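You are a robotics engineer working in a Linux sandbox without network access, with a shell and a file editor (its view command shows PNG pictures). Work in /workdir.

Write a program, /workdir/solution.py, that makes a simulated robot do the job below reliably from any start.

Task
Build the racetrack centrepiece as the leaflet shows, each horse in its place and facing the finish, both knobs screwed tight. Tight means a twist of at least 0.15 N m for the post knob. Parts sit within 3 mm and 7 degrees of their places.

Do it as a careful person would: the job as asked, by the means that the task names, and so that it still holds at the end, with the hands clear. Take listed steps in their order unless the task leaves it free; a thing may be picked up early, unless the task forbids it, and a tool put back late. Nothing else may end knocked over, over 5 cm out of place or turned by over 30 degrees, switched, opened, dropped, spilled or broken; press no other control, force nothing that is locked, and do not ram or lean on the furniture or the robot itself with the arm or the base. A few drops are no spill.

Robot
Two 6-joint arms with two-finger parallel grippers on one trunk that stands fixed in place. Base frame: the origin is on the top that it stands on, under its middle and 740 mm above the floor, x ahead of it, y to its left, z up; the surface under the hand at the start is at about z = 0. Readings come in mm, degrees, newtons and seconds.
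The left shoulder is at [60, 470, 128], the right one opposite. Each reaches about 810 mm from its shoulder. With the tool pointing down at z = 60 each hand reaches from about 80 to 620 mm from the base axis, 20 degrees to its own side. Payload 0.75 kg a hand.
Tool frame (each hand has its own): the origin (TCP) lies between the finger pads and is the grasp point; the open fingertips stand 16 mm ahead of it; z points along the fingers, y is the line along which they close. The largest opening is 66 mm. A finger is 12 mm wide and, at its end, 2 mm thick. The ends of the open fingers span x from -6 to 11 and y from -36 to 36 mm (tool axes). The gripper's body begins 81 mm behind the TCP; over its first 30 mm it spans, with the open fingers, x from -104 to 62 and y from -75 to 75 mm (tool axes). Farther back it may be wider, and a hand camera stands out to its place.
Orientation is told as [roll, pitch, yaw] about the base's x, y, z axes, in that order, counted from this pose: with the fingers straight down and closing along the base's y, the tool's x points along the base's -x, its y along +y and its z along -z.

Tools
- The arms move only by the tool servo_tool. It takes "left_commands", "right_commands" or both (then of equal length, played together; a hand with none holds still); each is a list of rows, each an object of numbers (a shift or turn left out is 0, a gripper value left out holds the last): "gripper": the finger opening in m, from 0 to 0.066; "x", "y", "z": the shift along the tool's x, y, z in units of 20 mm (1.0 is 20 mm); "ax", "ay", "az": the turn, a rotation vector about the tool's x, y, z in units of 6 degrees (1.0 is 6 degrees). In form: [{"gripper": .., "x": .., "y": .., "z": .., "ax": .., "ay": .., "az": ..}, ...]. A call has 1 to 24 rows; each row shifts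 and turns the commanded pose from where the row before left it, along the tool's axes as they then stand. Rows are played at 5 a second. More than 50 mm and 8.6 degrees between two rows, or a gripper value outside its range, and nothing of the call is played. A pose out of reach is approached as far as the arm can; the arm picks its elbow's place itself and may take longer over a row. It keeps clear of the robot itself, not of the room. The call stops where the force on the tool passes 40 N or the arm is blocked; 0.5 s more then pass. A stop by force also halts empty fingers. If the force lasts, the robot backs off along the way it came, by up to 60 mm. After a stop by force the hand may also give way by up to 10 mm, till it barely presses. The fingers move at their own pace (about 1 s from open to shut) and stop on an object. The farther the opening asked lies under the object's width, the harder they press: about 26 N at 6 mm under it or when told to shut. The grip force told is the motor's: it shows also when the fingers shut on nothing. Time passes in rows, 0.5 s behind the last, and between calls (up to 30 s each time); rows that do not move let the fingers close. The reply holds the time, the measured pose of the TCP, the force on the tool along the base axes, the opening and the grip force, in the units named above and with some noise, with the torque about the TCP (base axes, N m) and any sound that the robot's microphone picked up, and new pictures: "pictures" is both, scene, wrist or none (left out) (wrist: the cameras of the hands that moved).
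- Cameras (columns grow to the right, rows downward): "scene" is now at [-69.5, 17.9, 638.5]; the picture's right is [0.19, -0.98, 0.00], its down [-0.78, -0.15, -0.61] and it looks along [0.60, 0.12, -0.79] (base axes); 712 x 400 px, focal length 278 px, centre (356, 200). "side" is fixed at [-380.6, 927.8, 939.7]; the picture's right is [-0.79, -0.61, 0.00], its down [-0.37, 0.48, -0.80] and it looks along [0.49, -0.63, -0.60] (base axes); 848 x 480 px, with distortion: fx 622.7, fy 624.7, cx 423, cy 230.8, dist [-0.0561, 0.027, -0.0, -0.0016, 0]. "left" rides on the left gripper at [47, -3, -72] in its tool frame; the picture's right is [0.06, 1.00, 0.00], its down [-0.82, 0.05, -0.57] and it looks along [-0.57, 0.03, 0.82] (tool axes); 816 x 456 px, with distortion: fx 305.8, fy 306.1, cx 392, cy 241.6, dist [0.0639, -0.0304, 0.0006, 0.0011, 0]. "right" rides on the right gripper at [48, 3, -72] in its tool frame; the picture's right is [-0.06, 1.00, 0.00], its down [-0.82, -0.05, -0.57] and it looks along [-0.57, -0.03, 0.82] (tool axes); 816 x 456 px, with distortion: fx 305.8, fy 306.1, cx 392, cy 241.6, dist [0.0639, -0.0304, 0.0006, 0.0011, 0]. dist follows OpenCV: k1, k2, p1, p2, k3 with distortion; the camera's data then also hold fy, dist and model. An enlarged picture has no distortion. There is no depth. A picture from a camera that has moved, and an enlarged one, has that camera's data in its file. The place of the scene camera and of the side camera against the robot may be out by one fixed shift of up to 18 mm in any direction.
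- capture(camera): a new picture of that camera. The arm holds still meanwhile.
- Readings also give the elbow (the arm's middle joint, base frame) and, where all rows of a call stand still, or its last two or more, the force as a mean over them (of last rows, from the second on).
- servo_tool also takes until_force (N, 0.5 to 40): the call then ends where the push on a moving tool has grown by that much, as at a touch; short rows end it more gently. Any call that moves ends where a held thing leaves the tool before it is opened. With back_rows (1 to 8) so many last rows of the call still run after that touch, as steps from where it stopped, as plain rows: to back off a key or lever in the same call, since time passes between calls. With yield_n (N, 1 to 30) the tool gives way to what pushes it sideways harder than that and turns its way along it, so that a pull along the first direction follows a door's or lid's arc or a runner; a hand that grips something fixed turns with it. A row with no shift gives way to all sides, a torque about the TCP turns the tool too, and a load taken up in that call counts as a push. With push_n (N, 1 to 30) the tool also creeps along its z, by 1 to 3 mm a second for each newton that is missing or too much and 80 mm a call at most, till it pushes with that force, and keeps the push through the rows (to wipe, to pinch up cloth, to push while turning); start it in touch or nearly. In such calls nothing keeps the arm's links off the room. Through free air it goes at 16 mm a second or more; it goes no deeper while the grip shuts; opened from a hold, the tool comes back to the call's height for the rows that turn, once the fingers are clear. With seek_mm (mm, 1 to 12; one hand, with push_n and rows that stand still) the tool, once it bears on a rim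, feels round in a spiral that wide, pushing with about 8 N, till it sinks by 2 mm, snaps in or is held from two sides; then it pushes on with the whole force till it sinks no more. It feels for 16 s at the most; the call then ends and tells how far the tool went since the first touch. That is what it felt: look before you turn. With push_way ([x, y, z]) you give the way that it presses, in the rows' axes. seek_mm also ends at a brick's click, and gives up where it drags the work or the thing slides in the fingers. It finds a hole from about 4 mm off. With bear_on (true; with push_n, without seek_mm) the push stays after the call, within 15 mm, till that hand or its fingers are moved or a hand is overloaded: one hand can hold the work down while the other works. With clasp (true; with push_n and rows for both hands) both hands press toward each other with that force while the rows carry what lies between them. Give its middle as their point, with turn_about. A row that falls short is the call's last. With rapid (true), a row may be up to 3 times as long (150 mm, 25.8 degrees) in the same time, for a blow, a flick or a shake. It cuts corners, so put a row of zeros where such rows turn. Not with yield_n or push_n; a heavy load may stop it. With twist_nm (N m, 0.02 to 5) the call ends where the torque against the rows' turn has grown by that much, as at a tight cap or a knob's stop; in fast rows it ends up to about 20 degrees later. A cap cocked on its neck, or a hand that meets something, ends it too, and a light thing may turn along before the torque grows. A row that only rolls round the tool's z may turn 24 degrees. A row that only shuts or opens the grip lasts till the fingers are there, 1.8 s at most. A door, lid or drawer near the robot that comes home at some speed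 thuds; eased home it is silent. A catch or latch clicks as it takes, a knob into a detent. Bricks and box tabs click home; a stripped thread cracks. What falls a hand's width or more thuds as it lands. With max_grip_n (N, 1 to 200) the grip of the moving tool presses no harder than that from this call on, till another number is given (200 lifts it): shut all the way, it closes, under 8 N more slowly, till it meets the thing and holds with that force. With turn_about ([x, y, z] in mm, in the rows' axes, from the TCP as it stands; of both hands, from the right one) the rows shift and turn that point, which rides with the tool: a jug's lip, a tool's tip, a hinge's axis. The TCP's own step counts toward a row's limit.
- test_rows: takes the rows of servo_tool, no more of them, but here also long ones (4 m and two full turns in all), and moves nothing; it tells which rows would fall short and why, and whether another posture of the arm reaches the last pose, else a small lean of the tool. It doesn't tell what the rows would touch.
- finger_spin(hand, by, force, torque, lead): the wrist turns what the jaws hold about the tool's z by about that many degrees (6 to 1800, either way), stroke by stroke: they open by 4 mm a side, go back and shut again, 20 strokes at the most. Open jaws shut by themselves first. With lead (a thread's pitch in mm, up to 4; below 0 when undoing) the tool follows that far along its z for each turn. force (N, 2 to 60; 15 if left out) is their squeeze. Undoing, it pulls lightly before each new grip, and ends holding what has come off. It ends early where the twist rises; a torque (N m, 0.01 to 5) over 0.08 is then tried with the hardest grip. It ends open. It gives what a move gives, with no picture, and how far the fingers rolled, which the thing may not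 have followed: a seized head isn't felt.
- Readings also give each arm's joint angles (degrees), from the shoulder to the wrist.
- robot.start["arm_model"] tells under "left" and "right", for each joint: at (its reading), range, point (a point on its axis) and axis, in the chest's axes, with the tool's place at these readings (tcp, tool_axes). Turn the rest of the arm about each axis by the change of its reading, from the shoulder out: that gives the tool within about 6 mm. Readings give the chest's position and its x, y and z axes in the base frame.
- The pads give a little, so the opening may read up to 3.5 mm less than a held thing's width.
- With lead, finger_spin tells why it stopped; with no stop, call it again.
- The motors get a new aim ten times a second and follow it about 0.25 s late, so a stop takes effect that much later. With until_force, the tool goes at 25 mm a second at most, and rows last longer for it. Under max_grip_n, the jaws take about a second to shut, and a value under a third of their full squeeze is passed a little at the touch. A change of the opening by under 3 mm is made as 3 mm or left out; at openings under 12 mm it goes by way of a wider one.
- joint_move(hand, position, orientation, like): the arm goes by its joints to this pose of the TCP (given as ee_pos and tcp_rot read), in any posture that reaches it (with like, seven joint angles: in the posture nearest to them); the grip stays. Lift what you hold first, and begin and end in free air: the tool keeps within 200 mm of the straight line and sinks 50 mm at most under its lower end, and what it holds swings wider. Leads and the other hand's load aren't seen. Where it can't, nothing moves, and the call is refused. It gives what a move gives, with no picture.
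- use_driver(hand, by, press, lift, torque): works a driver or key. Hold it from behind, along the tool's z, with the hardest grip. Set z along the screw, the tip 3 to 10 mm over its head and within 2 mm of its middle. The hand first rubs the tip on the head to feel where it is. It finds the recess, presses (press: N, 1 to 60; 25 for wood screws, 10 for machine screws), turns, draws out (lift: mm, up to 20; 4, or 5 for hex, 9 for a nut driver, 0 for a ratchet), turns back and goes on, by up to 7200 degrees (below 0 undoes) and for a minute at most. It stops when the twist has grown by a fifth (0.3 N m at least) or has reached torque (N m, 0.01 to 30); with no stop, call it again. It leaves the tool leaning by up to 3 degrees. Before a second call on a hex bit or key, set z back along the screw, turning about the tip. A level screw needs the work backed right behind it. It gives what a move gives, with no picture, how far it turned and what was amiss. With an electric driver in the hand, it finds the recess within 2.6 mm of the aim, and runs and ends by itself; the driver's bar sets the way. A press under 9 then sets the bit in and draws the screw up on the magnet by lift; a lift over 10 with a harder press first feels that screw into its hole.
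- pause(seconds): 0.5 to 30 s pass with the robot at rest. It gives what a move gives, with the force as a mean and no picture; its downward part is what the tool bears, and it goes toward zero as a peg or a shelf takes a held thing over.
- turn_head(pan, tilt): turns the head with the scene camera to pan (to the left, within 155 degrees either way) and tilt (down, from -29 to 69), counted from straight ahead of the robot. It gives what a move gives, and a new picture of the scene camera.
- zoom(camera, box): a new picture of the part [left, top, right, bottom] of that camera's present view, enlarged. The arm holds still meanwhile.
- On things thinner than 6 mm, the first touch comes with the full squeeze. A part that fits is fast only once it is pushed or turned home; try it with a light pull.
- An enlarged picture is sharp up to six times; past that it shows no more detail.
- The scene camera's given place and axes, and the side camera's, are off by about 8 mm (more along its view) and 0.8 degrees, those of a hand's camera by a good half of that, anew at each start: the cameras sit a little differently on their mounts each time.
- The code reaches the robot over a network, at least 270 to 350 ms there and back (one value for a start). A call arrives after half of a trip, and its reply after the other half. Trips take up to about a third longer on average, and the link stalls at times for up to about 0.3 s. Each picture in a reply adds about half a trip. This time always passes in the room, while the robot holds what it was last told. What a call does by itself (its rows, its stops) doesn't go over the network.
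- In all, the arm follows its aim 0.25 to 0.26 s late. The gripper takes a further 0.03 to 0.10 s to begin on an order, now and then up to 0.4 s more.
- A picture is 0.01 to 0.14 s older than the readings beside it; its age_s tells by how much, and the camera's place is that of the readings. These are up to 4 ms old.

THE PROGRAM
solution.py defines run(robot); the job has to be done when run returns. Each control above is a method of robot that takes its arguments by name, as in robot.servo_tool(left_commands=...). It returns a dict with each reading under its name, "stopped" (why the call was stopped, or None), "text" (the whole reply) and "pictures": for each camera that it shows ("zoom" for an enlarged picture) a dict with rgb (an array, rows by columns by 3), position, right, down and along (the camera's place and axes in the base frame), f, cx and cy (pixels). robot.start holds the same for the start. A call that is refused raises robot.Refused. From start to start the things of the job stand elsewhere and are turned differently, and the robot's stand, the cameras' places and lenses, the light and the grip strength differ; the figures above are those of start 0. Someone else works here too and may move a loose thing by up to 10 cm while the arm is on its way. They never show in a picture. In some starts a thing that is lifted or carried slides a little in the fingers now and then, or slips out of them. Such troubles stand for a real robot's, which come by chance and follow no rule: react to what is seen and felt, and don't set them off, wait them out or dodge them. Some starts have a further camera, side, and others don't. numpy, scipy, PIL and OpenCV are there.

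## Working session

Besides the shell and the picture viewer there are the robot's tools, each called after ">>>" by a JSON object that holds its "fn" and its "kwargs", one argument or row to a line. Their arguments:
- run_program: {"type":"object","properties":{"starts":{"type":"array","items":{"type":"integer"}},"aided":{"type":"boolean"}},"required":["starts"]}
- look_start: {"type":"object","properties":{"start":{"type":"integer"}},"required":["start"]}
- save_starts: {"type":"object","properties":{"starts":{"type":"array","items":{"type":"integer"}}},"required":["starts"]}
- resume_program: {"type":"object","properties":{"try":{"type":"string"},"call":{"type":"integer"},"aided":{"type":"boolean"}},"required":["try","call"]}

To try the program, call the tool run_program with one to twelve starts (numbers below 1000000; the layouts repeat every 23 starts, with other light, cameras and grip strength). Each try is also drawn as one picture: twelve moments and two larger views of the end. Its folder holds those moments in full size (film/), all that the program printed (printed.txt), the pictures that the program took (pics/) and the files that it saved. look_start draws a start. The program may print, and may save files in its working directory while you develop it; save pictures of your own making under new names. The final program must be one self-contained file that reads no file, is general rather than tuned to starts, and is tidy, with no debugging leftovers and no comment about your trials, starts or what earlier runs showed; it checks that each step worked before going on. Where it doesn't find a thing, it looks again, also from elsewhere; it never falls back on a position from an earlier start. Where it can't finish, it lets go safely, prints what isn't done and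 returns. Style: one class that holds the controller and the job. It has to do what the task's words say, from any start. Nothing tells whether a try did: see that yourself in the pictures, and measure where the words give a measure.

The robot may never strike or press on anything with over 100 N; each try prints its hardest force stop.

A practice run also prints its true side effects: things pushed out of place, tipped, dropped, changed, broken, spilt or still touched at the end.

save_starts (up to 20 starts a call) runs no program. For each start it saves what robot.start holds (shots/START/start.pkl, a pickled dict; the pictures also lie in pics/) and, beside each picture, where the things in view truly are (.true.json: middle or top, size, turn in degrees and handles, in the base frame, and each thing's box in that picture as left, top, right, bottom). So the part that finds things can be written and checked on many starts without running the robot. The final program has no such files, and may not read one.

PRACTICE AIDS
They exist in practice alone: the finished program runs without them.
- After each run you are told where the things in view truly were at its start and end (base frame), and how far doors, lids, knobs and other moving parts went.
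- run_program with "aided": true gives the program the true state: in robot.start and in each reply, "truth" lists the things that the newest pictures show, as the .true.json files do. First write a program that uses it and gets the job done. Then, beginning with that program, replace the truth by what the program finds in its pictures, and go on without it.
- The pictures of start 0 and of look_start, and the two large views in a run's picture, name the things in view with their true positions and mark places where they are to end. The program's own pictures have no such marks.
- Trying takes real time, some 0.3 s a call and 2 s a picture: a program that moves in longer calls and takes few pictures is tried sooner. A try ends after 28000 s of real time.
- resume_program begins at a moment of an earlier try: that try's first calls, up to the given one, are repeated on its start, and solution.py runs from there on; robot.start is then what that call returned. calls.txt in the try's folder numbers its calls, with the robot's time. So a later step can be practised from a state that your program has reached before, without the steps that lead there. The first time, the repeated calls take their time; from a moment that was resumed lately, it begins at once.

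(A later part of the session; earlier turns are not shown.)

```bash
cd /workdir; cat src/02_shapes.py src/03_vision.py
```

```text
# ---------------------------------------------------------------- shapes, as unions of convex solids

def block(xs, ys, zs):
    return np.array([(x, y, z) for x in xs for y in ys for z in zs], float)


def plate(profile, half):
    return np.array([(x, y, z) for x, z in profile for y in (-half, half)], float)


def lathe(profile, x=0.0, y=0.0, sides=20):
    ring = np.radians(np.arange(sides) * 360 / sides)
    gain = 2 / (1 + np.cos(np.pi / sides))
    return np.array([(x + gain * r * np.cos(a), y + gain * r * np.sin(a), z) for r, z in profile for a in ring])


def peg(x=0.0):
    return "wood", lathe([(3, 0), (3, 1.3 - PEG), (1.7, -PEG)], x, sides=10)


def faces(points):
    """The outward planes of a convex solid."""
    planes = ConvexHull(points).equations
    return planes[np.sort(np.unique(planes.round(3) + 0.0, axis=0, return_index=True)[1])]


def bulk(points):
    """The planes of a simple solid, filled up to a common count, for collision checks."""
    planes = faces(points)
    return planes[np.arange(10) % len(planes)]


def make_shape(*solids, coarse=None):
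    """A shape from (paint, corners) pairs; coarse gives simple solids round it in place of its bounding box."""
    edges, sides, paints = [], [], []
    for paint, points in solids:
        hull = ConvexHull(points)
        for facet, neighbours in enumerate(hull.neighbors):
            for corner, other in enumerate(neighbours):
                if facet < other and hull.equations[facet, :3] @ hull.equations[other, :3] < 0.99999:
                    edges.append(points[np.delete(hull.simplices[facet], corner)])
                    sides.append(hull.equations[[facet, other]])
                    paints.append(paint)
    planes = [faces(points) for _, points in solids]
    corners = np.concatenate([points for _, points in solids])
    low, high = corners.min(0), corners.max(0)
    return Record(
        solids=[points for _, points in solids], coats=[paint for paint, _ in solids],
        corners=corners, middle=(low + high) / 2, radius=norm(high - low) / 2,
        edges=np.array(edges), sides=np.array(sides), paints=np.array(paints),
        planes=np.concatenate(planes), starts=np.cumsum([0] + [len(p) for p in planes[:-1]]),
        bulk=np.array([bulk(points) for points in coarse or [block(*zip(low, high))]]))


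def depth_in(shape, points):
    """For each point and each of a shape's solids, about how far the point lies outside; below 0 inside."""
    return np.maximum.reduceat(points @ shape.planes[:, :3].T + shape.planes[:, 3], shape.starts, 1)


def simple_shape(paint, *solids):
    return make_shape(*[(paint, points) for points in solids], coarse=solids)


def skin(corners, spacing=15.0):
    """Points over the faces of a solid whose eight corners are in the order of a block's."""
    points = corners.reshape(2, 2, 2, 3)
    for axis in range(3):
        near, far = np.moveaxis(points, axis, 0)
        count = int(norm(far - near, axis=-1).max() / spacing) + 2
        points = np.moveaxis(np.linspace(near, far, count), 0, axis)
    outside = np.ones(points.shape[:3], bool)
    outside[1:-1, 1:-1, 1:-1] = False
    return points[outside]


def finger_solids(opening):
    """Each finger as three tapering pieces; a section is z, its x range and its y range from the inner face's tip."""
    sections = [(FINGERTIPS, (-5.5, 7), (0, 2)), (-34, (-20, 23), (3.6, 24)), (-44, (-22, 31), (4.3, 32)),
                (-72, (-26, 33), (6.3, 33))]
    return [np.array([(s[1][i], side * (opening / 2 + s[2][j]), s[0]) for i in (0, 1) for j in (0, 1) for s in pair])
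            for side in (-1, 1) for pair in zip(sections, sections[1:])]


PALM = [block((-26, 26), (-75, 75), (-112, -70)), block((-12, 12), (-12, 12), (-72, -58)),
        block((26, 62), (-16, 16), (-104, -68)), block((-104, -55), (-22, 22), (-140, -84)),
        block((-60, 34), (-34, 34), (-160, -108)), block((-32, 32), (-34, 34), (-225, -160))]
PALM_SKIN = [skin(solid, 18) for solid in PALM]
PALM_SHAPE = simple_shape("black", *PALM[:2], *PALM[3:])


@cache
def fingers(opening):
    shape = simple_shape("black", *finger_solids(opening))
    shape.skins = [skin(solid, 12) for solid in shape.solids]
    return shape


def horse_shape(colour):
    pieces = [
        [(-39, 35.5), (-36, 38.5), (-23, 40), (-18.5, 38), (-22.5, 32.5), (-30, 31.5)],
        [(-37, 46.5), (-29.5, 41), (-27, 38), (-36, 38.5)],
        [(-22.5, 32.5), (-18.5, 38), (2, 37), (19, 31.5), (17.5, 20.5), (-13, 17), (-19, 20.5)],
        [(2, 37), (16, 46), (25, 47.5), (30, 46), (22.5, 36.5), (19, 31.5)],
        [(25, 47.5), (29.5, 52), (30, 46)],
        [(22.5, 36.5), (30, 46), (37, 37.5), (38.5, 35), (36, 31.5), (32, 32)],
        [(17.5, 27), (24.5, 25), (22.5, 20), (17.5, 20.5)], [(24.5, 25), (37, 15.5), (35.5, 12), (22.5, 20)],
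        [(10, 19), (17.5, 20.5), (20, 14), (14, 15)], [(20, 14), (11, 7.5), (8.5, 11), (14, 15)],
        [(-11, 17.5), (-13, 15.5), (-19, 13), (-23.5, 15), (-18.5, 18)], [(-19, 13), (-23.5, 7), (-27, 8), (-23.5, 15)],
        [(-22, 29), (-19, 20.5), (-28, 18.5), (-30, 23.5)], [(-28, 18.5), (-35, 13), (-38, 16), (-30, 23.5)]]
    return make_shape(*[(colour, plate(piece, 6)) for piece in pieces],
                      (colour, block((-30, 30), (-7, 7), (0, 6))), peg(-17), peg(17))


def make_grasps(shape, holds, symmetry):
    """Tool frames on a part, and the part's width at each; the fingers close along the part's y."""
    tools, widths = [], []
    for x, z, width, depth in holds:
        for tilt in (-8, -4, 4, 8, *range(-180, 180, 15)):
            for flip in (0, 180)[:1 + (symmetry == 1)]:
                tool = frame(turn(1, tilt) @ turn(2, flip) @ TOOL_DOWN, (x, 0, z)) @ shift(z=depth - FINGERTIPS)
                if depth_in(shape, carry(tool, np.concatenate(PALM_SKIN))).min() > 7:
                    tools.append(tool)
                    widths.append(width)
    return np.array(tools), np.array(widths)


def make_kind(shape, paint, symmetry, sink=PEG, holds=(), rests=()):
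    """A kind of part, whose frame stands on its seat, into which it sinks by so much.

    A hold is (x, z, width, depth of the fingertips); rests are the (axis, angle) turns by which it can lie,
    the usual one first."""
    coloured = np.concatenate([points for points, coat in zip(shape.solids, shape.coats) if coat == paint])
    spots = np.random.default_rng(0).uniform(coloured.min(0), coloured.max(0), (900, 3))
    grasps, widths = make_grasps(shape, holds, symmetry)
    return Record(shape=shape, paint=paint, symmetry=frame(turn(2, np.arange(symmetry) * 360 / symmetry)),
                  round=symmetry > 4, sink=sink, foot=-shape.corners[:, 2].min(), grasps=grasps, widths=widths,
                  core=spots[depth_in(shape, spots)[:, np.array(shape.coats) == paint].min(1) < 0][:120],
                  rests=[turn(axis, angle) for axis, angle in rests])


UPRIGHT = (0, 0)
KINDS = {colour + " horse": make_kind(horse_shape(colour), colour, 1, holds=[(0, 26, 13, 4)],
                                      rests=[UPRIGHT, (0, 88.5), (0, -88.5)])
         for colour in ("purple", "yellow", "blue", "red")}
KINDS["fence"] = make_kind(
    make_shape(("white", block((-58, 58), (-5, 5), (24, 34))), ("white", block((-45, 45), (-2.5, 2.5), (10, 15))),
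               *[("white", block((x - 4.5, x + 4.5), (-4.5, 4.5), (0, 24))) for x in (-45, 45)], peg(-45), peg(45)),
    "white", 2, holds=[(x, 28, 10, 7) for x in (0, -20, 20)], rests=[UPRIGHT, (0, 90), (0, 180)])
KINDS["bush"] = make_kind(
    make_shape(("leaves", lathe([(10.5, 16), (13.2, 20), (14.7, 26), (13.4, 32), (9, 37.4), (1, 40.3)])),
               ("white", lathe([(10.8, 0), (12.4, 16)])), peg()),
    "leaves", 24, holds=[(0, 21, 29, 9), (0, 24, 29, 5)], rests=[UPRIGHT, (1, 82)])
KINDS["podium"] = make_kind(
    make_shape(("black", lathe([(19, 0), (19, 20)])), peg()),
    "black", 24, holds=[(0, 11, 38, 5)], rests=[UPRIGHT, (1, 32.5), (1, 180), (1, 90)])
KINDS["trophy"] = make_kind(
    make_shape(("gold", lathe([(11, 0), (11, 6.5), (3, 10)])), ("gold", lathe([(3, 9), (3, 19)], sides=10)),
               ("gold", lathe([(4, 18), (10, 21.7), (12.5, 29.5), (13, 42)]))),
    "gold", 24, 6, holds=[(0, 34, 26, 6)], rests=[UPRIGHT, (1, 87), (1, 180)])
KINDS["post"] = make_kind(
    make_shape(("white", block((-8, 8), (-8, 8), (0, 84))), ("wood", block((-4.8, 4.8), (-4.8, 4.8), (-PEG, 0))),
               ("steel", lathe([(3, 84), (3, 118), (1.6, 120)], sides=10))),
    "white", 4, holds=[(0, 62, 16, 4), (0, 46, 16, 4)], rests=[UPRIGHT, (1, 90)])
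KINDS["banner"] = make_kind(
    make_shape(("red", block((-96, 96), (-9, 9), (0, 26)))),
    "red", 2, 36, holds=[(x, 13, 18, 5) for x in (0, -30, 30)], rests=[UPRIGHT, (0, 90)])
KINDS["knob"] = make_kind(
    make_shape(("gold", lathe([(8, 11), (12, 13.5), (12.6, 24), (9, 29), (3, 31)])), ("gold", lathe([(8, 0), (8, 12)]))),
    "gold", 24, 10, holds=[(0, 20, 25, 6)], rests=[(1, 93), UPRIGHT, (1, 73)])

# The leaflet's steps: each part with its place in the board's frame.
STEPS = [
    ("purple horse", (-255, 18, 0), 0), ("yellow horse", (-185, -52, 0), 0), ("blue horse", (-160, 53, 0), 0),
    ("red horse", (-65, -17, 0), 0), ("fence", (-103, 85, 0), 0), ("fence", (-103, -85, 0), 0),
    ("fence", (-238, 85, 0), 0), ("fence", (-238, -85, 0), 0), ("bush", (-230, 126, 0), 0), ("bush", (-70, 126, 0), 0),
    ("podium", (-150, 126, 0), 0), ("trophy", (-150, 126, 14), 0), ("post", (0, 85, 0), 0), ("post", (0, -85, 0), 0),
    ("banner", (0, 0, 84), 90), ("knob", (0, 85, 110), 0), ("knob", (0, -85, 110), 0)]
# Where the kit packs its white parts, in their tray's frame.
SLOTS = {"fence": [(30, y) for y in (-78, -28, 22, 72)], "post": [(-70, -53), (-70, 27)]}

BOARD = make_shape(("wood", block(BOARD_X, BOARD_Y, (-BOARD_HEIGHT, 0))))
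GRASS = make_shape(*[("grass", block(BOARD_X, ys, (-0.1, 0))) for ys in ((BOARD_Y[0], -TRACK_Y), (TRACK_Y, BOARD_Y[1]))])
MOUTHS = make_shape(*[("dark", block((x - 5, x + 5), (y - 5, y + 5), (-0.1, 0)) if x == 0 else
                       lathe([(3.15, -0.1), (3.15, 0)], x, y, 10)) for x, y, _ in HOLES])
TRAY = make_kind(make_shape(("tray", block((-100, 100), (-100, 100), (-TRAY_HEIGHT, 0)))), "tray", 4, rests=[UPRIGHT])
LEAFLET = make_shape(("white", plate([(0, 0), (1, 0), (164, 281), (163, 282)], 210) @ turn(2, 90).T),
                     coarse=[plate([(-2, 0), (200, 0), (166, 284), (161, 284)], 211) @ turn(2, 90).T])
TABLE = simple_shape("table", block((-3000, 3000), (-3000, 3000), (-100, 0)))
# Kept clear, counted from the board: the wall behind it and the bench space of the kit beside it.
SURROUNDINGS = simple_shape(
    "table", block((-3000, 3000), (388, 600), (-20, 1500)), block((440, 900), (190, 400), (-20, 290)),
    lathe([(32, -20), (28, 175)], 487, 65, 8), lathe([(40, -20), (40, 0)], 493, -65, 8),
    lathe([(22, 0), (22, 190)], 493, -65, 8), block((570, 900), (-120, 130), (-20, 70)))
ARM_BASE = simple_shape("black", lathe([(110, 0), (110, 22)], sides=8), lathe([(72, 0), (66, 85)], sides=8),
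                        lathe([(56, 0), (56, 165)], sides=8), block((-200, 0), (-70, 70), (0, 75)))
UPPER_ARM = simple_shape("black", block((-30, 330), (-42, 42), (-50, 50)))
FOREARM = simple_shape("black", block((-35, 325), (-42, 42), (-34, 34)))
POLE = simple_shape("black", lathe([(52, 0), (52, 45)], 5, 0, 8),
                    np.r_[block((-25, 35), (-30, 30), (0,)), block((-90, -28), (-35, 35), (400,))],
                    np.r_[block((-90, -28), (-35, 35), (400,)), block((-130, -30), (-50, 50), (700,))])

# ---------------------------------------------------------------- laying shapes over pictures

# Hue (middle, spread), saturation (least, most) and value (least, most).
PAINTS = {
    "red": ((0, 18), (0.35, 2), (0.08, 2)), "blue": ((222, 24), (0.3, 2), (0.1, 2)),
    "purple": ((285, 36), (0.24, 2), (0.08, 2)), "yellow": ((46, 11), (0.62, 2), (0.25, 2)),
    "leaves": ((105, 50), (0.25, 2), (0.06, 0.62)), "black": ((0, 200), (-1, 0.5), (-1, 0.36)),
    "white": ((0, 200), (-1, 0.36), (0.3, 2)), "gold": ((40, 14), (0.45, 2), (0.08, 2)),
    "grass": ((110, 35), (0.3, 2), (0.15, 2)), "wood": ((30, 14), (0.32, 0.75), (0.2, 2)),
    "tray": ((0, 200), (0.29, 2), (0.1, 2)), "dark": ((0, 200), (-1, 2), (-1, 0.3)), "steel": ((0, 200), (-1, 2), (-1, 2))}
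SCATTER = np.r_[np.zeros((1, 6)), np.random.default_rng(0).normal(size=(239, 6))]


def enters(shape, pose, origin, targets, margin=0.0):
    """Where each ray from the origin first meets a shape, as a share of the way to its target; inf for a miss."""
    planes = shape.planes @ inv(pose)
    height = planes[:, :3] @ origin + planes[:, 3] - margin
    slope = (targets - origin) @ planes[:, :3].T
    with np.errstate(divide="ignore", invalid="ignore"):
        share = -height / slope
    first = np.maximum.reduceat(np.where(slope < 0, share, 0), shape.starts, 1)
    last = np.minimum.reduceat(np.where(slope >= 0, share, np.inf), shape.starts, 1)
    return np.where((first > 0) & (first < last), first, np.inf).min(1)


def in_sight(origin, points, screens):
    """Which points none of the (shape, pose, margin) screens hides."""
    free = np.ones(len(points), bool)
    if len(points):
        rays = unit(points - origin)
        for shape, pose, margin in screens:
            centre = carry(pose, shape.middle) - origin
            near = free & (norm(centre - rays * np.maximum(rays @ centre, 0)[:, None], axis=1) < shape.radius + margin)
            if near.any():
                free[near] = enters(shape, pose, origin, points[near], margin) > 1
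    return free


def outline(shape, pose, view, screens=(), count=320):
    """Points on what the view shows of a shape's outline, with their outward directions."""
    camera = view.pose[:3, 3]
    facing = shape.sides @ np.r_[carry(inv(pose), camera), 1] > 0
    rim = np.flatnonzero(facing[:, 0] != facing[:, 1])
    ends = carry(pose, shape.edges[rim])
    along = ends[:, 1] - ends[:, 0]
    reach = np.cumsum(norm(np.cross(along, unit(ends[:, 0] - camera)), axis=1))
    spacing = max(reach[-1] / count, 0.8)
    marks = np.arange(spacing / 2, reach[-1], spacing)
    edge = np.searchsorted(reach, marks)
    points = ends[edge, 1] - along[edge] * ((reach[edge] - marks) / np.diff(reach, prepend=0)[edge])[:, None]
    outward = unit(np.cross(along[edge], points - camera))
    outward *= np.sign(np.sum(outward * (shape.sides[rim[edge], :, :3].sum(1) @ pose[:3, :3].T), 1))[:, None]
    keep = np.isinf(enters(shape, pose, camera, points + 0.4 * outward))
    whole = max(keep.sum(), 1)
    keep &= in_picture(view, project(view, points), 4) & (unit(points - camera) @ view.pose[:3, 2] > 0.55)
    keep[keep] = in_sight(camera, points[keep], screens)
    return Record(points=points[keep], outward=outward[keep], along=unit(along[edge][keep]),
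                  paints=shape.paints[rim[edge]][keep], share=keep.sum() / whole, spacing=spacing)


def paint_match(rgb, paint):
    """From 0 to 1, how well colours agree with a paint."""
    hue, saturation, value = np.moveaxis(cv2.cvtColor(rgb.astype(np.float32) / 255, cv2.COLOR_RGB2HSV), -1, 0)
    (middle, spread), *ranges = PAINTS[paint]
    match = np.clip((spread - np.abs((hue - middle + 180) % 360 - 180)) / 8 + 0.5, 0, 1)
    for level, (low, high) in zip((saturation, value), ranges):
        match *= np.clip(np.minimum(level - low, high - level) / 0.1 + 0.5, 0, 1)
    return match


def edge_lines(view, shape, pose, screens, reach, count):
    """Looks across a shape's outline in a view; gives the edges met, in mm outwards, and how much each counts."""
    rim = outline(shape, pose, view, screens, count)
    if len(rim.points) < 6:
        return None
    pixels = project(view, rim.points)
    along = unit(project(view, rim.points + 0.1 * rim.along) - pixels)
    across = along[:, ::-1] * (1, -1)
    scale = np.sum((project(view, rim.points + 0.1 * rim.outward) - pixels) * across, 1) / 0.1
    across, scale = across * np.sign(scale)[:, None], np.maximum(np.abs(scale), 0.05)
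    half = int(min(reach * np.median(scale), 45)) + 6
    steps = np.arange(-half, half + 1.0)
    spots = pixels[:, None] + steps[:, None] * across[:, None]
    colours = sum(sample(view.rgb, spots + side * along[:, None]).astype(np.float32) for side in (-1.2, 0, 1.2)) / 3
    colours = (colours[:, :-2] + 2 * colours[:, 1:-1] + colours[:, 2:]) / 4
    jump = norm(colours[:, 2:] - colours[:, :-2], axis=2)
    before, here, after = jump[:, 1:-3], jump[:, 2:-2], jump[:, 3:-1]
    inner, outer = colours[:, :-6], colours[:, 6:]
    contrast = here / ((inner + outer).mean(2) / 2 + 30)
    weight = ((here > before) & (here >= after)) * contrast ** 2 / (contrast ** 2 + 0.07 ** 2)
    weight *= in_picture(view, spots[:, 4:-4], 2)
    for paint in set(rim.paints):
        weight[rim.paints == paint] *= 0.45 + 0.55 * paint_match(inner[rim.paints == paint], paint)
    place = (steps[4:-4] + 0.5 * (before - after) / np.minimum(before - 2 * here + after, -1e-6)) / scale[:, None]
    best = np.argsort(-weight, 1)[:, :6]
    rim.place, rim.weight = np.take_along_axis(place, best, 1), np.take_along_axis(weight, best, 1)
    rim.grain = np.maximum(0.4, 0.8 / scale)
    return rim


def settle(slopes, place, weight, grain, prior, reach):
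    """The step, in units of its doubt, that brings the outline onto the most edges."""
    def support(steps, blur):
        gap = place - (steps @ slopes.T)[..., None]
        return weight * np.exp(-0.5 * gap ** 2 / (grain[:, None] ** 2 + blur ** 2))

    def worth(steps, blur):
        return support(steps, blur).max(-1).sum(-1) - 0.01 * len(slopes) * np.sum((steps + prior) ** 2, -1)

    trials = SCATTER[:int(np.clip(reach * 30, 8, len(SCATTER))), :slopes.shape[1]]
    trials = trials * min(1, reach / 2.5 / np.sqrt(np.mean(np.sum(slopes ** 2, 1))))
    steps = trials[np.argsort(-worth(trials, reach / 7))[:4]]
    for blur in np.geomspace(reach / 5, 0.1, 7):
        shares = support(steps, blur)
        shares /= shares.sum(-1, keepdims=True) + 0.15
        trust = 0.15 / (grain ** 2 + blur ** 2)
        stiffness = np.einsum("kn,ni,nj->kij", shares.sum(-1) * trust, slopes, slopes) + np.eye(slopes.shape[1])
        pull = ((shares * place).sum(-1) * trust) @ slopes - prior
        steps = np.linalg.solve(stiffness, pull[..., None])[..., 0]
    best = worth(steps, 0).argmax()
    return steps[best], support(steps[best], 0.3).max(-1), inv(stiffness[best])


def fit_together(members, looks, doubt, pivot, passes=3, count=260):
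    """The motion that brings (shape, pose) members onto their outlines in (view, screens) looks.

    doubt holds six spreads, in mm and degrees, along and about the axes of the pivot frame."""
    doubt = np.asarray(doubt, float)
    free = doubt > 0
    radius = max(shape.radius for shape, _ in members)
    reach = 2.5 * np.hypot(doubt[:3].max(), np.radians(doubt[3:].max()) * radius * 0.8)
    total, found = np.zeros(6), Record(move=np.eye(4), score=0.0, share=0.0, spread=doubt, scores=[])
    for _ in range(passes):
        rims = [edge_lines(view, shape, found.move @ pose, [screen for screen in screens if screen[1] is not pose], reach, count)
                for view, screens in looks for shape, pose in members]
        seen = [rim for rim in rims if rim is not None]
        if not seen:
            return Record(move=np.eye(4), score=0.0, share=0.0, spread=doubt, scores=[])
        points, outward, place, weight, grain = (np.concatenate([getattr(rim, name) for rim in seen])
                                                 for name in ("points", "outward", "place", "weight", "grain"))
        points, outward = carry(inv(pivot), points) - total[:3], outward @ pivot[:3, :3]
        slopes = (np.c_[outward, np.radians(np.cross(points, outward))] * doubt)[:, free]
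        step, support, spread = settle(slopes, place, weight, grain, total[free] / doubt[free], reach)
        total[free] += step * doubt[free]
        found.move, found.score = pivot @ motion(total) @ inv(pivot), support.mean()
        found.share, found.spread = max(rim.share for rim in seen), np.zeros(6)
        found.spread[free] = np.sqrt(np.diag(spread)) * doubt[free]
        found.scores = [(len(part), round(float(part.mean()), 2)) for part in np.split(support, np.cumsum([len(rim.points) for rim in seen])[:-1])]
        reach = max(reach / 2.5, 1.5)
    return found


def fit_shape(shape, pose, looks, doubt, pivot=None, **options):
    pivot = shift(*carry(pose, shape.middle)) if pivot is None else pivot
    found = fit_together([(shape, pose)], looks, doubt, pivot, **options)
    found.pose = found.move @ pose
    return found


def stamp(image, view, corners, value):
    """Paints a convex solid's place in a view."""
    if carry(inv(view.pose), corners)[:, 2].min() > 5:
        cv2.fillConvexPoly(image, cv2.convexHull(project(view, corners).clip(-9999, 9999).astype(np.int32)), value)


def paint_map(view, paint, known, grounds=None):
    """Where a view shows a paint outside the known (shape, pose) pairs and, given grounds, unlike what lies round it."""
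    rgb = cv2.GaussianBlur(view.rgb, (0, 0), 0.8)
    found = paint_match(rgb, paint)
    if grounds is not None:
        shrink = min(view.pose[2, 3] / view.focal[0] / 5, 1)
        ground = cv2.medianBlur(cv2.resize(rgb, None, fx=shrink, fy=shrink, interpolation=cv2.INTER_AREA), 21)
        ground = cv2.resize(ground, rgb.shape[1::-1]).astype(np.float32)
        labels = np.zeros(rgb.shape[:2], np.uint8)
        for label, corners in enumerate(grounds, 1):
            stamp(labels, view, corners, label)
        for label in np.unique(labels[labels > 0]):
            ground[labels == label] = np.median(rgb[labels == label], 0)
        unlike = norm(rgb - ground, axis=2) / (ground.mean(2) + 30)
        found *= np.clip(unlike / np.where(labels > 0, 0.3, 0.12) - 0.7, 0, 1)
    for shape, pose in known:
        for solid in shape.solids:
            stamp(found, view, carry(pose, solid), 0)
    return found


def resting(kind, rest, place, floor):
    """The pose of a part that is turned by rest and lies on a floor with its middle over a place."""
    height = floor - (kind.shape.corners @ rest.T)[:, 2].min()
    return frame(rest, np.r_[np.asarray(place)[:2] - (rest @ kind.shape.middle)[:2], height])


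def placings(kind, view, found, seed, floor):
    """Poses near a point in which a part would cover the most of a paint map, each with a handicap for rare rests."""
    span = max(kind.shape.radius / 3, 6)
    shifts = np.stack(np.meshgrid(*[np.linspace(-span, span, min(int(span / 2.5), 8) * 2 + 1)] * 2, 0), -1).reshape(-1, 3)
    trials = []
    for order, rest in enumerate(kind.rests):
        plugged = floor > 0 and rest[2, 2] > 0.99
        pose = resting(kind, rest, (0, 0), floor - kind.foot * plugged)
        centre = carry(pose, kind.core.mean(0))
        place = onto_level(view, project(view, seed), centre[2])[0] * (1, 1, 0)
        sweep = 360 / len(kind.symmetry) if abs(rest[2, 2]) > 0.99 else 360
        poses = frame(turn(2, np.arange(0, sweep, min(400 / kind.shape.radius, 24))), place) @ shift(*-centre[:2]) @ pose
        cover = sample(found, project(view, carry(poses, kind.core)[:, None] + shifts[:, None])).mean(2)
        cover -= 0.001 * norm(shifts, axis=1)
        for k in np.argsort(-cover.max(1))[:15 if kind.round else 4]:
            trials.append((cover[k].max(), shift(*shifts[cover[k].argmax()]) @ poses[k], 0.1 * (order > 0)))
    most = max(trial[0] for trial in trials)
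    return [trial[1:] for trial in trials if trial[0] > max(0.3, 0.75 * most)]
```

```bash
cd /workdir; cat src/20_calib.py src/30_plan.py
```

```text
    # ------------------------------------------------------------ finding the board and calibrating on it

    def scene_view(self, reply, key):
        picture = reply["pictures"][key]
        return make_view(picture, told_pose(picture) if self.scene_pose is None else self.scene_pose)

    def scene_zoom(self, points, margin=1.15):
        """An enlarged scene picture that holds these points."""
        pixels = project(self.overview, points)
        size = np.array(self.overview.rgb.shape[1::-1])
        half = np.clip((np.ptp(pixels, axis=0) * margin / size).max(), 1 / 6, 1) * size / 2
        middle = np.clip((pixels.min(0) + pixels.max(0)) / 2, half, size - half)
        box = np.r_[np.floor(middle - half), np.ceil(middle + half)].clip(0, np.r_[size, size])
        return self.scene_view(self.call("zoom", camera="scene", box=[int(edge) for edge in box]), "zoom")

    def wrist_view(self, hand, reply=None):
        reply = reply if reply and hand in reply.get("pictures", {}) else self.call("capture", camera=hand)
        return make_view(reply["pictures"][hand], self.tool(hand) @ self.arm[hand].mount)

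    def rough_board(self, view):
        """Lays the two green strips of the board over a whole scene picture."""
        red, green, blue = np.moveaxis(view.rgb.astype(np.float32), -1, 0)
        grass = cv2.GaussianBlur(((green - np.maximum(red, blue)) > 0.1 * (green + 20)).astype(np.float32), (0, 0), 1.2)
        x, y = (grid.ravel() for grid in np.meshgrid(np.arange(BOARD_X[0] - 30, BOARD_X[1] + 30, 14),
                                                     np.arange(BOARD_Y[0] - 30, BOARD_Y[1] + 30, 10)))
        strips = ((x > BOARD_X[0]) & (x < BOARD_X[1]) & (y > BOARD_Y[0]) & (y < BOARD_Y[1]) & (np.abs(y) > TRACK_Y))
        spots = onto_level(view, np.argwhere(grass > 0.8)[:, ::-1], BOARD_HEIGHT) if (grass > 0.8).any() else []
        if len(spots) < 50:
            return None
        middle = (np.mean(BOARD_X), np.mean(BOARD_Y), 0)
        best = np.r_[np.median(spots, 0)[:2], 0]
        for reach, step, swing, swing_step in ((120, 20, 180, 12), (24, 6, 12, 3), (6, 2, 3, 1)):
            shifts = np.arange(-reach, reach + 1, step)
            trials = best + np.stack(np.meshgrid(shifts, shifts, np.arange(-swing, swing + 1, swing_step)), -1).reshape(-1, 3)
            poses = frame(turn(2, trials[:, 2]), np.c_[trials[:, :2], np.full(len(trials), BOARD_HEIGHT)]) @ shift(*np.negative(middle))
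            scores = np.concatenate([sample(grass, project(view, carry(part, np.c_[x, y, 0 * x]))) @ (2.0 * strips - 1)
                                     for part in np.array_split(poses, 20)])
            best = trials[scores.argmax()]
        return poses[scores.argmax()] if scores.max() > 0.4 * strips.sum() else None

    def camera_by_holes(self, view, slack, widest=31):
        """The camera's frame in the board's, from the holes in its picture; slack is the prediction's doubt in mm."""
        spots = dark_spots(view.rgb, widest)
        holes = carry(self.board, HOLES)
        if len(spots) < 6:
            return None
        seen = onto_level(view, spots, self.board[2, 3])[:, :2]
        spot, hole = np.nonzero(norm(seen[:, None] - holes[:, :2], axis=2) < slack)
        best = (0, None)
        for angle in np.linspace(-1, 1, 5) * slack / 8:
            for scale in 1 + np.linspace(-1, 1, 5) * slack / 450:
                laid = (holes[None, :, :2] - holes[hole, None, :2]) @ turn(2, angle)[:2, :2].T * scale + seen[spot, None]
                gaps = norm(laid[:, :, None] - seen, axis=3)
                scores = np.maximum(0, 1 - gaps.min(2) / 8).sum(1)
                if len(scores) and scores.max() > best[0]:
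                    best = (scores.max(), gaps[scores.argmax()])
        if best[1] is None:
            return None
        gaps, limit, step = best[1], 7, np.zeros(6)
        for limit_after in (8, 4, 2, 1.2, 1.0):
            found = gaps.min(1) < limit
            if found.sum() < 5:
                return None
            points, pixels = holes[found], spots[gaps.argmin(1)[found]]
            result = least_squares(lambda s: (project(view, points, view.pose @ motion(s)) - pixels).ravel(),
                                   step, loss="soft_l1", f_scale=0.3)
            step = result.x
            gaps, limit = norm(project(view, holes, view.pose @ motion(step))[:, None] - spots, axis=2), limit_after
        found = gaps.min(1) < limit
        if found.sum() < 8 or np.linalg.svd(holes[found] - holes[found].mean(0))[1][1] < 60:
            return None
        return Record(pose=inv(self.board) @ view.pose @ motion(step), doubt=0.3 ** 2 * inv(result.jac.T @ result.jac))

    def find_board(self):
        """Turns the head to the board and ties the scene camera to it."""
        for pan, tilt in ((None, None), (0, 55), (25, 55), (-25, 55), (0, 40), (0, 68)):
            self.scene_pose = None
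            reply = self.call("capture", camera="scene") if pan is None else self.call("turn_head", pan=pan, tilt=tilt)
            view = self.scene_view(reply, "scene")
            self.board = self.rough_board(view)
            if self.board is None:
                continue
            towards = carry(self.board, (-140, -40, 0)) - view.pose[:3, 3]
            self.overview = self.scene_view(self.call("turn_head", pan=float(heading(towards)), tilt=58.0), "scene")
            corners = [(x, y, 0) for x in BOARD_X for y in BOARD_Y]
            camera = self.camera_by_holes(self.scene_zoom(carry(self.board, corners), 1.05), 40, 21)
            if camera is not None:
                self.scene_on_board = camera.pose
                self.overview.pose = self.scene_pose = self.board @ self.scene_on_board
                return
        raise Trouble("the board was not found")

    def solve_calibration(self):
        """Fits joint offsets, sag, camera mounts and the board's place to all sightings of the board."""
        first = self.board
        doubt = np.r_[8, 8, 8, 1, np.tile([1, 1.2, 1.5, 4, 4, 4, 4, 4, 7, 0.4, 0.4, 0.4, 0.5, 0.5, 0.5], 2)]
        doubt[:4] = (40, 40, 0.7, 5)
        groups = {hand: [np.array(column) for column in zip(*[s[1:] for s in self.sightings if s[0] == hand])]
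                  for hand in HANDS}

        def unpack(values):
            board = shift(z=BOARD_HEIGHT - first[2, 3]) @ first @ motion(np.r_[values[:3], 0, 0, values[3]])
            return board, dict(zip(HANDS, values[4:].reshape(2, -1)))

        def misfit(values):
            board, arms = unpack(values)
            out = [values / doubt]
            for hand, own in arms.items():
                if groups[hand]:
                    motors, cameras, weights = groups[hand]
                    tools = self.forward(hand, motors + self.joint_error(hand, motors, own[:6], own[12:]))
                    gap = amount(inv(tools @ self.arm[hand].told_mount @ motion(own[6:12])) @ board @ cameras)
                    out.append((weights @ gap[..., None]).ravel())
            return np.concatenate(out)

        result = least_squares(misfit, np.zeros(len(doubt)), loss="soft_l1", f_scale=2.0, x_scale=doubt)
        self.board, arms = unpack(result.x)
        for hand, own in arms.items():
            arm = self.arm[hand]
            arm.offsets, arm.mount, arm.sag = own[:6], arm.told_mount @ motion(own[6:12]), own[12:]
        self.overview.pose = self.scene_pose = self.board @ self.scene_on_board
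        return result

    def tool_frame(self, hand, point, lean=0.0, bearing=0.0, roll=0.0):
        """A tool frame at a point; the fingers lean towards a bearing counted from the arm's own line."""
        along = heading(np.asarray(point, float) - self.arm[hand].shoulder)
        return frame(turn(2, along + bearing) @ turn(1, -lean) @ turn(2, roll - bearing) @ TOOL_DOWN, point)

    def parked(self, hand):
        arm = self.arm[hand]
        return self.inverse(hand, self.tool_frame(hand, arm.shoulder * (1, 1, 0) + (270, 0, 300), 10))

    def park(self, hand):
        """Takes a hand out of the other's way and out of the scene camera's."""
        if np.abs(self.joints(hand) - self.parked(hand)).max() > 10:
            self.travel(hand, self.parked(hand))

    def wake(self, hand):
        """Draws the arm in from wherever it starts."""
        parked = self.parked(hand)
        self.swing(hand, np.r_[self.joints(hand)[0], parked[1:]], parked, grip=WIDEST)
        self.restart_command(hand, parked)

    def calibrate(self, hand):
        """Looks at the board from a spread of postures, near and far."""
        arm = self.arm[hand]
        foot, side = arm.shoulder * (1, 1, 0), arm.side
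        middle = carry(self.board, (-130, 0, 0))
        full, bearing = norm((middle - foot)[:2]), heading(middle - foot)
        poses = []
        for short, aside, height, lean, way, roll in (
                (100, 0, 230, 0, 0, 0), (60, 0, 150, 20, 0, 50), (10, -4, 130, 25, 40, 110), (40, 5, 140, 25, 90, 20),
                (170, 3, 170, 0, 0, -20), (30, -5, 130, 25, -80, -60), (0, 0, 140, 30, -20, -120), (130, 0, 190, 25, 0, 0)):
            span = min(full - short, 525 + 160 * np.sin(np.radians(lean)) * np.cos(np.radians(way)))
            point = foot + turn(2, bearing + aside) @ (span, 0, height)
            poses.append(self.tool_frame(hand, point, lean, way * side, roll * side))
        for joints in self.inverse(hand, np.array(poses)):
            if np.isnan(joints).any() or joints[4] < 22:
                continue
            reply = self.swing(hand, joints, rest=1, picture=True)
            seen = sum(s[0] == hand for s in self.sightings)
            camera = self.camera_by_holes(self.wrist_view(hand, reply), 50 if seen < 2 else 25)
            if camera is not None:
                wobble = np.diag(np.square([0.5, 0.5, 0.5, 0.1, 0.1, 0.1]))
                weights = inv(np.linalg.cholesky(camera.doubt + wobble))
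                self.sightings.append((hand, self.read_joints(hand), camera.pose, weights))
                self.solve_calibration()
        self.swing(hand, self.parked(hand))

    # ------------------------------------------------------------ keeping clear

    def arm_shapes(self, hand):
        """The arm as it stands, as (shape, pose) pairs."""
        arm = self.arm[hand]
        elbow, wrist, tool = self.links(hand, self.joints(hand))
        shapes = [(PALM_SHAPE, tool), (fingers(round(self.opening(hand))), tool)]
        for start, end, shape in ((arm.shoulder, elbow, UPPER_ARM), (elbow, wrist, FOREARM)):
            x, y = unit(end - start), unit(np.cross((0, 0, 1), wrist - arm.shoulder))
            shapes.append((shape, frame(np.c_[x, y, np.cross(x, y)], start)))
        return shapes

    def floors(self):
        return [(TABLE, np.eye(4)), (BOARD, self.board)] + [(TRAY.shape, tray) for tray in self.trays]

    def fixtures(self):
        return ([(LEAFLET, self.leaflet), (POLE, np.eye(4))]
                + [(ARM_BASE, shift(*self.arm[hand].shoulder[:2])) for hand in HANDS])

    def lying_about(self, without=()):
        return [(part.kind.shape, part.pose) for part in self.parts
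                if part.pose is not None and not any(part is other for other in without)]

    def world(self, hand, without=(), other_parked=False):
        """The planes of all that this hand has to keep clear of."""
        def planes(shapes):
            return np.concatenate([shape.bulk @ inv(pose) for shape, pose in shapes])

        loose = self.lying_about(without) + [(SURROUNDINGS, self.bench)]
        other = [] if other_parked else self.arm_shapes(OTHER[hand])
        return Record(floors=planes(self.floors()), things=planes(loose + self.fixtures() + other),
                      by_links=planes(loose + self.fixtures()[:2] + other))

    @staticmethod
    def gaps(solids, poses, groups, most=60.0):
        """For each pose, the least distance from groups of points that ride with it to any of the solids."""
        least = np.full(len(poses), most)
        for points in groups:
            middle = (points.min(0) + points.max(0)) / 2
            rough = (solids[..., :3] @ carry(poses, middle[None])[:, 0].T + solids[..., 3:]).max(1).T
            pose, solid = np.nonzero(rough - norm(points - middle, axis=1).max() < least[:, None])
            planes = (solids[solid] @ poses[pose]).astype(np.float32)
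            spots = np.c_[points, np.ones(len(points))].astype(np.float32).T
            heights = (planes.reshape(-1, 4) @ spots).reshape(len(pose), solids.shape[1], len(points))
            np.minimum.at(least, pose, heights.max(1).min(1))
        return least

    def clearances(self, hand, world, joints, opening, load=None):
        """Columns: fingers to floors, fingers to things, palm and links to floors, to things, to the arm itself."""
        arm = self.arm[hand]
        elbow, wrist, tool = self.links(hand, joints)
        tips = fingers(round(opening)).skins + ([] if load is None else [load])
        balls = np.linspace(np.broadcast_to(arm.shoulder, elbow.shape), elbow, 7)[2:], np.linspace(elbow, wrist, 7)[1:]
        links = (np.concatenate(balls) @ world.by_links[..., :3].reshape(-1, 3).T + world.by_links[..., 3].ravel())
        links = links.reshape(links.shape[:2] + world.by_links.shape[:2]).max(3).min((0, 2)) - 38
        corners = carry(tool, np.concatenate([PALM[0], PALM[2], PALM[3]]))
        own = []
        for start, end, radius in ((arm.shoulder, elbow, 36), (elbow, wrist, 24)):
            start, axis = np.broadcast_to(start, end.shape)[:, None], (end - start)[:, None]
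            share = np.clip(np.sum((corners - start) * axis, -1) / np.sum(axis * axis, -1), 0, 1)
            own.append(norm(corners - start - share[..., None] * axis, axis=-1).min(1) - radius)
        return np.stack([self.gaps(world.floors, tool, tips, 80.0), self.gaps(world.things, tool, tips),
                         self.gaps(world.floors, tool, PALM_SKIN),
                         np.minimum(self.gaps(world.things, tool, PALM_SKIN), links), np.min(own, 0)], 1)

    def strain(self, hand, joints):
        """How awkward a posture is; inf where the arm cannot be trusted to take it."""
        arm = self.arm[hand]
        joints = np.asarray(joints, float)
        motors = joints - arm.offsets
        fold = motors[..., 2] - arm.bend
        low, high = arm.limits + [[25], [-25]] * np.array([1, 0.2, 0.3, 3.2, 0.1, 0.2])
        with np.errstate(invalid="ignore"):
            fine = np.all((motors > low) & (motors < high), -1) & (motors[..., 4] > 20) & (fold > 17)
        cost = ((np.maximum(45 - fold, 0) / 20) ** 2 + (np.maximum(np.abs(motors[..., 4] - 75) - 30, 0) / 20) ** 2
                + (motors[..., 3] / 75) ** 2 + (motors[..., 5] / 220) ** 2 + (np.maximum(fold - 140, 0) / 20) ** 2)
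        return np.where(fine, cost, np.inf)

    def raised(self, hand, joints, height):
        """The posture with the tool that much higher, drawn in as far as the arm needs."""
        arm = self.arm[hand]
        pose = shift(z=height) @ self.forward(hand, joints)
        wrist = pose[:3, 3] - pose[:3, 2] * arm.hand - arm.shoulder
        longest = max(580, norm(wrist - (0, 0, height)))
        excess = max(norm(wrist[:2]) - np.sqrt(max(longest ** 2 - wrist[2] ** 2, 0)), 0)
        return self.inverse(hand, shift(*(-excess * unit(wrist[:2]))) @ pose)

    def route(self, hand, goal, world, opening, load=None):
        """Waypoints of joint angles that lead to the goal with room to spare, or None."""
        start = self.joints(hand)
        ends = self.clearances(hand, world, np.array([start, goal]), opening, load)
        places = self.forward(hand, np.array([start, goal]))[:, :3, 3]
        scale = np.array([9, 8, 6, 2.5, 3, 1.5])
        known = {}

        def leg_room(a, b):
            key = a.tobytes() + b.tobytes()
            if key not in known:
                steps = np.linspace(a, b, int(norm((b - a) * scale) / 22) + 2)
                away = norm(self.forward(hand, steps)[:, None, :3, 3] - places, axis=2)
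                eased = np.minimum(ends - 2, 0.7 * ends)[None] + 0.22 * np.maximum(away - 25, 0)[..., None]
                needed = np.minimum(eased.min(1), (65, 28, 55, 28, 6))
                known[key] = (self.clearances(hand, world, steps, opening, load) - needed).min()
            return known[key]

        def options(joints):
            raised = [self.raised(hand, joints, height) for height in (35, 70, 120, 190, 270)]
            return [[]] + [[q] for q in raised if np.isfinite(self.strain(hand, q))]

        middles = [[]]
        for waist, roll in ((start, start), (goal, goal), ((start + goal) / 2,) * 2, (start, goal), (goal, start)):
            for reach, height in ((330, 260), (330, 380), (460, 300)):
                middle = self.inverse(hand, self.tool_frame(hand, self.arm[hand].shoulder * (1, 1, 0) + (reach, 0, height), 15))
                middles.append([np.r_[waist[0], middle[1:5], roll[5]]])
        paths = [[start, *a, *m, *b, goal] for a in options(start) for m in middles for b in options(goal)]
        paths.sort(key=lambda path: norm(np.diff(path, axis=0) * scale, axis=1).sum() + 20 * len(path))
        for spare in (0, -5, -12):
            for path in paths:
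                if all(leg_room(a, b) > spare for a, b in zip(path, path[1:])):
                    return path[1:]
        return None

    def travel(self, hand, goal, opening=None, **options):
        """Takes the hand, with what it holds, through free air to a posture."""
        held = self.arm[hand].held
        width = max(self.opening(hand), opening or 0)
        load = None if held is None else carry(held.in_hand, held.part.kind.shape.corners)
        path = self.route(hand, goal, self.world(hand, [held.part] if held else []), width, load)
        if path is None:
            raise Trouble(f"no free way for the {hand} arm")
        reply = self.swing(hand, *path, grip=opening, **options)
        if reply["stopped"]:
            raise Trouble(f"the {hand} arm was stopped on its way")
        return reply

    def viewpoints(self, hand, point, distance, slants=(0, 25, 50)):
        """Safe postures whose hand camera sees a point clear of the fingers, the handiest first, with their rays."""
        arm = self.arm[hand]
        bearing, slant, roll = (grid.ravel() for grid in np.meshgrid(np.arange(0, 360, 30), slants, np.arange(0, 360, 45)))
        rays = turn(2, bearing) @ turn(1, -slant) @ turn(2, roll) @ TOOL_DOWN
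        cameras = frame(rays @ turn(1, 18), point - distance * rays[..., 2])
        joints = self.inverse(hand, cameras @ shift(*-arm.mount[:3, 3]))
        cost = self.strain(hand, joints) + slant / 50
        order = np.argsort(cost)[:np.isfinite(cost).sum()]
        if len(order):
            room = self.clearances(hand, self.world(hand, other_parked=True), joints[order], WIDEST)
            order = order[np.all(room > (30, 25, 30, 25, 10), 1)]
        return joints[order], rays[order, :, 2]
```

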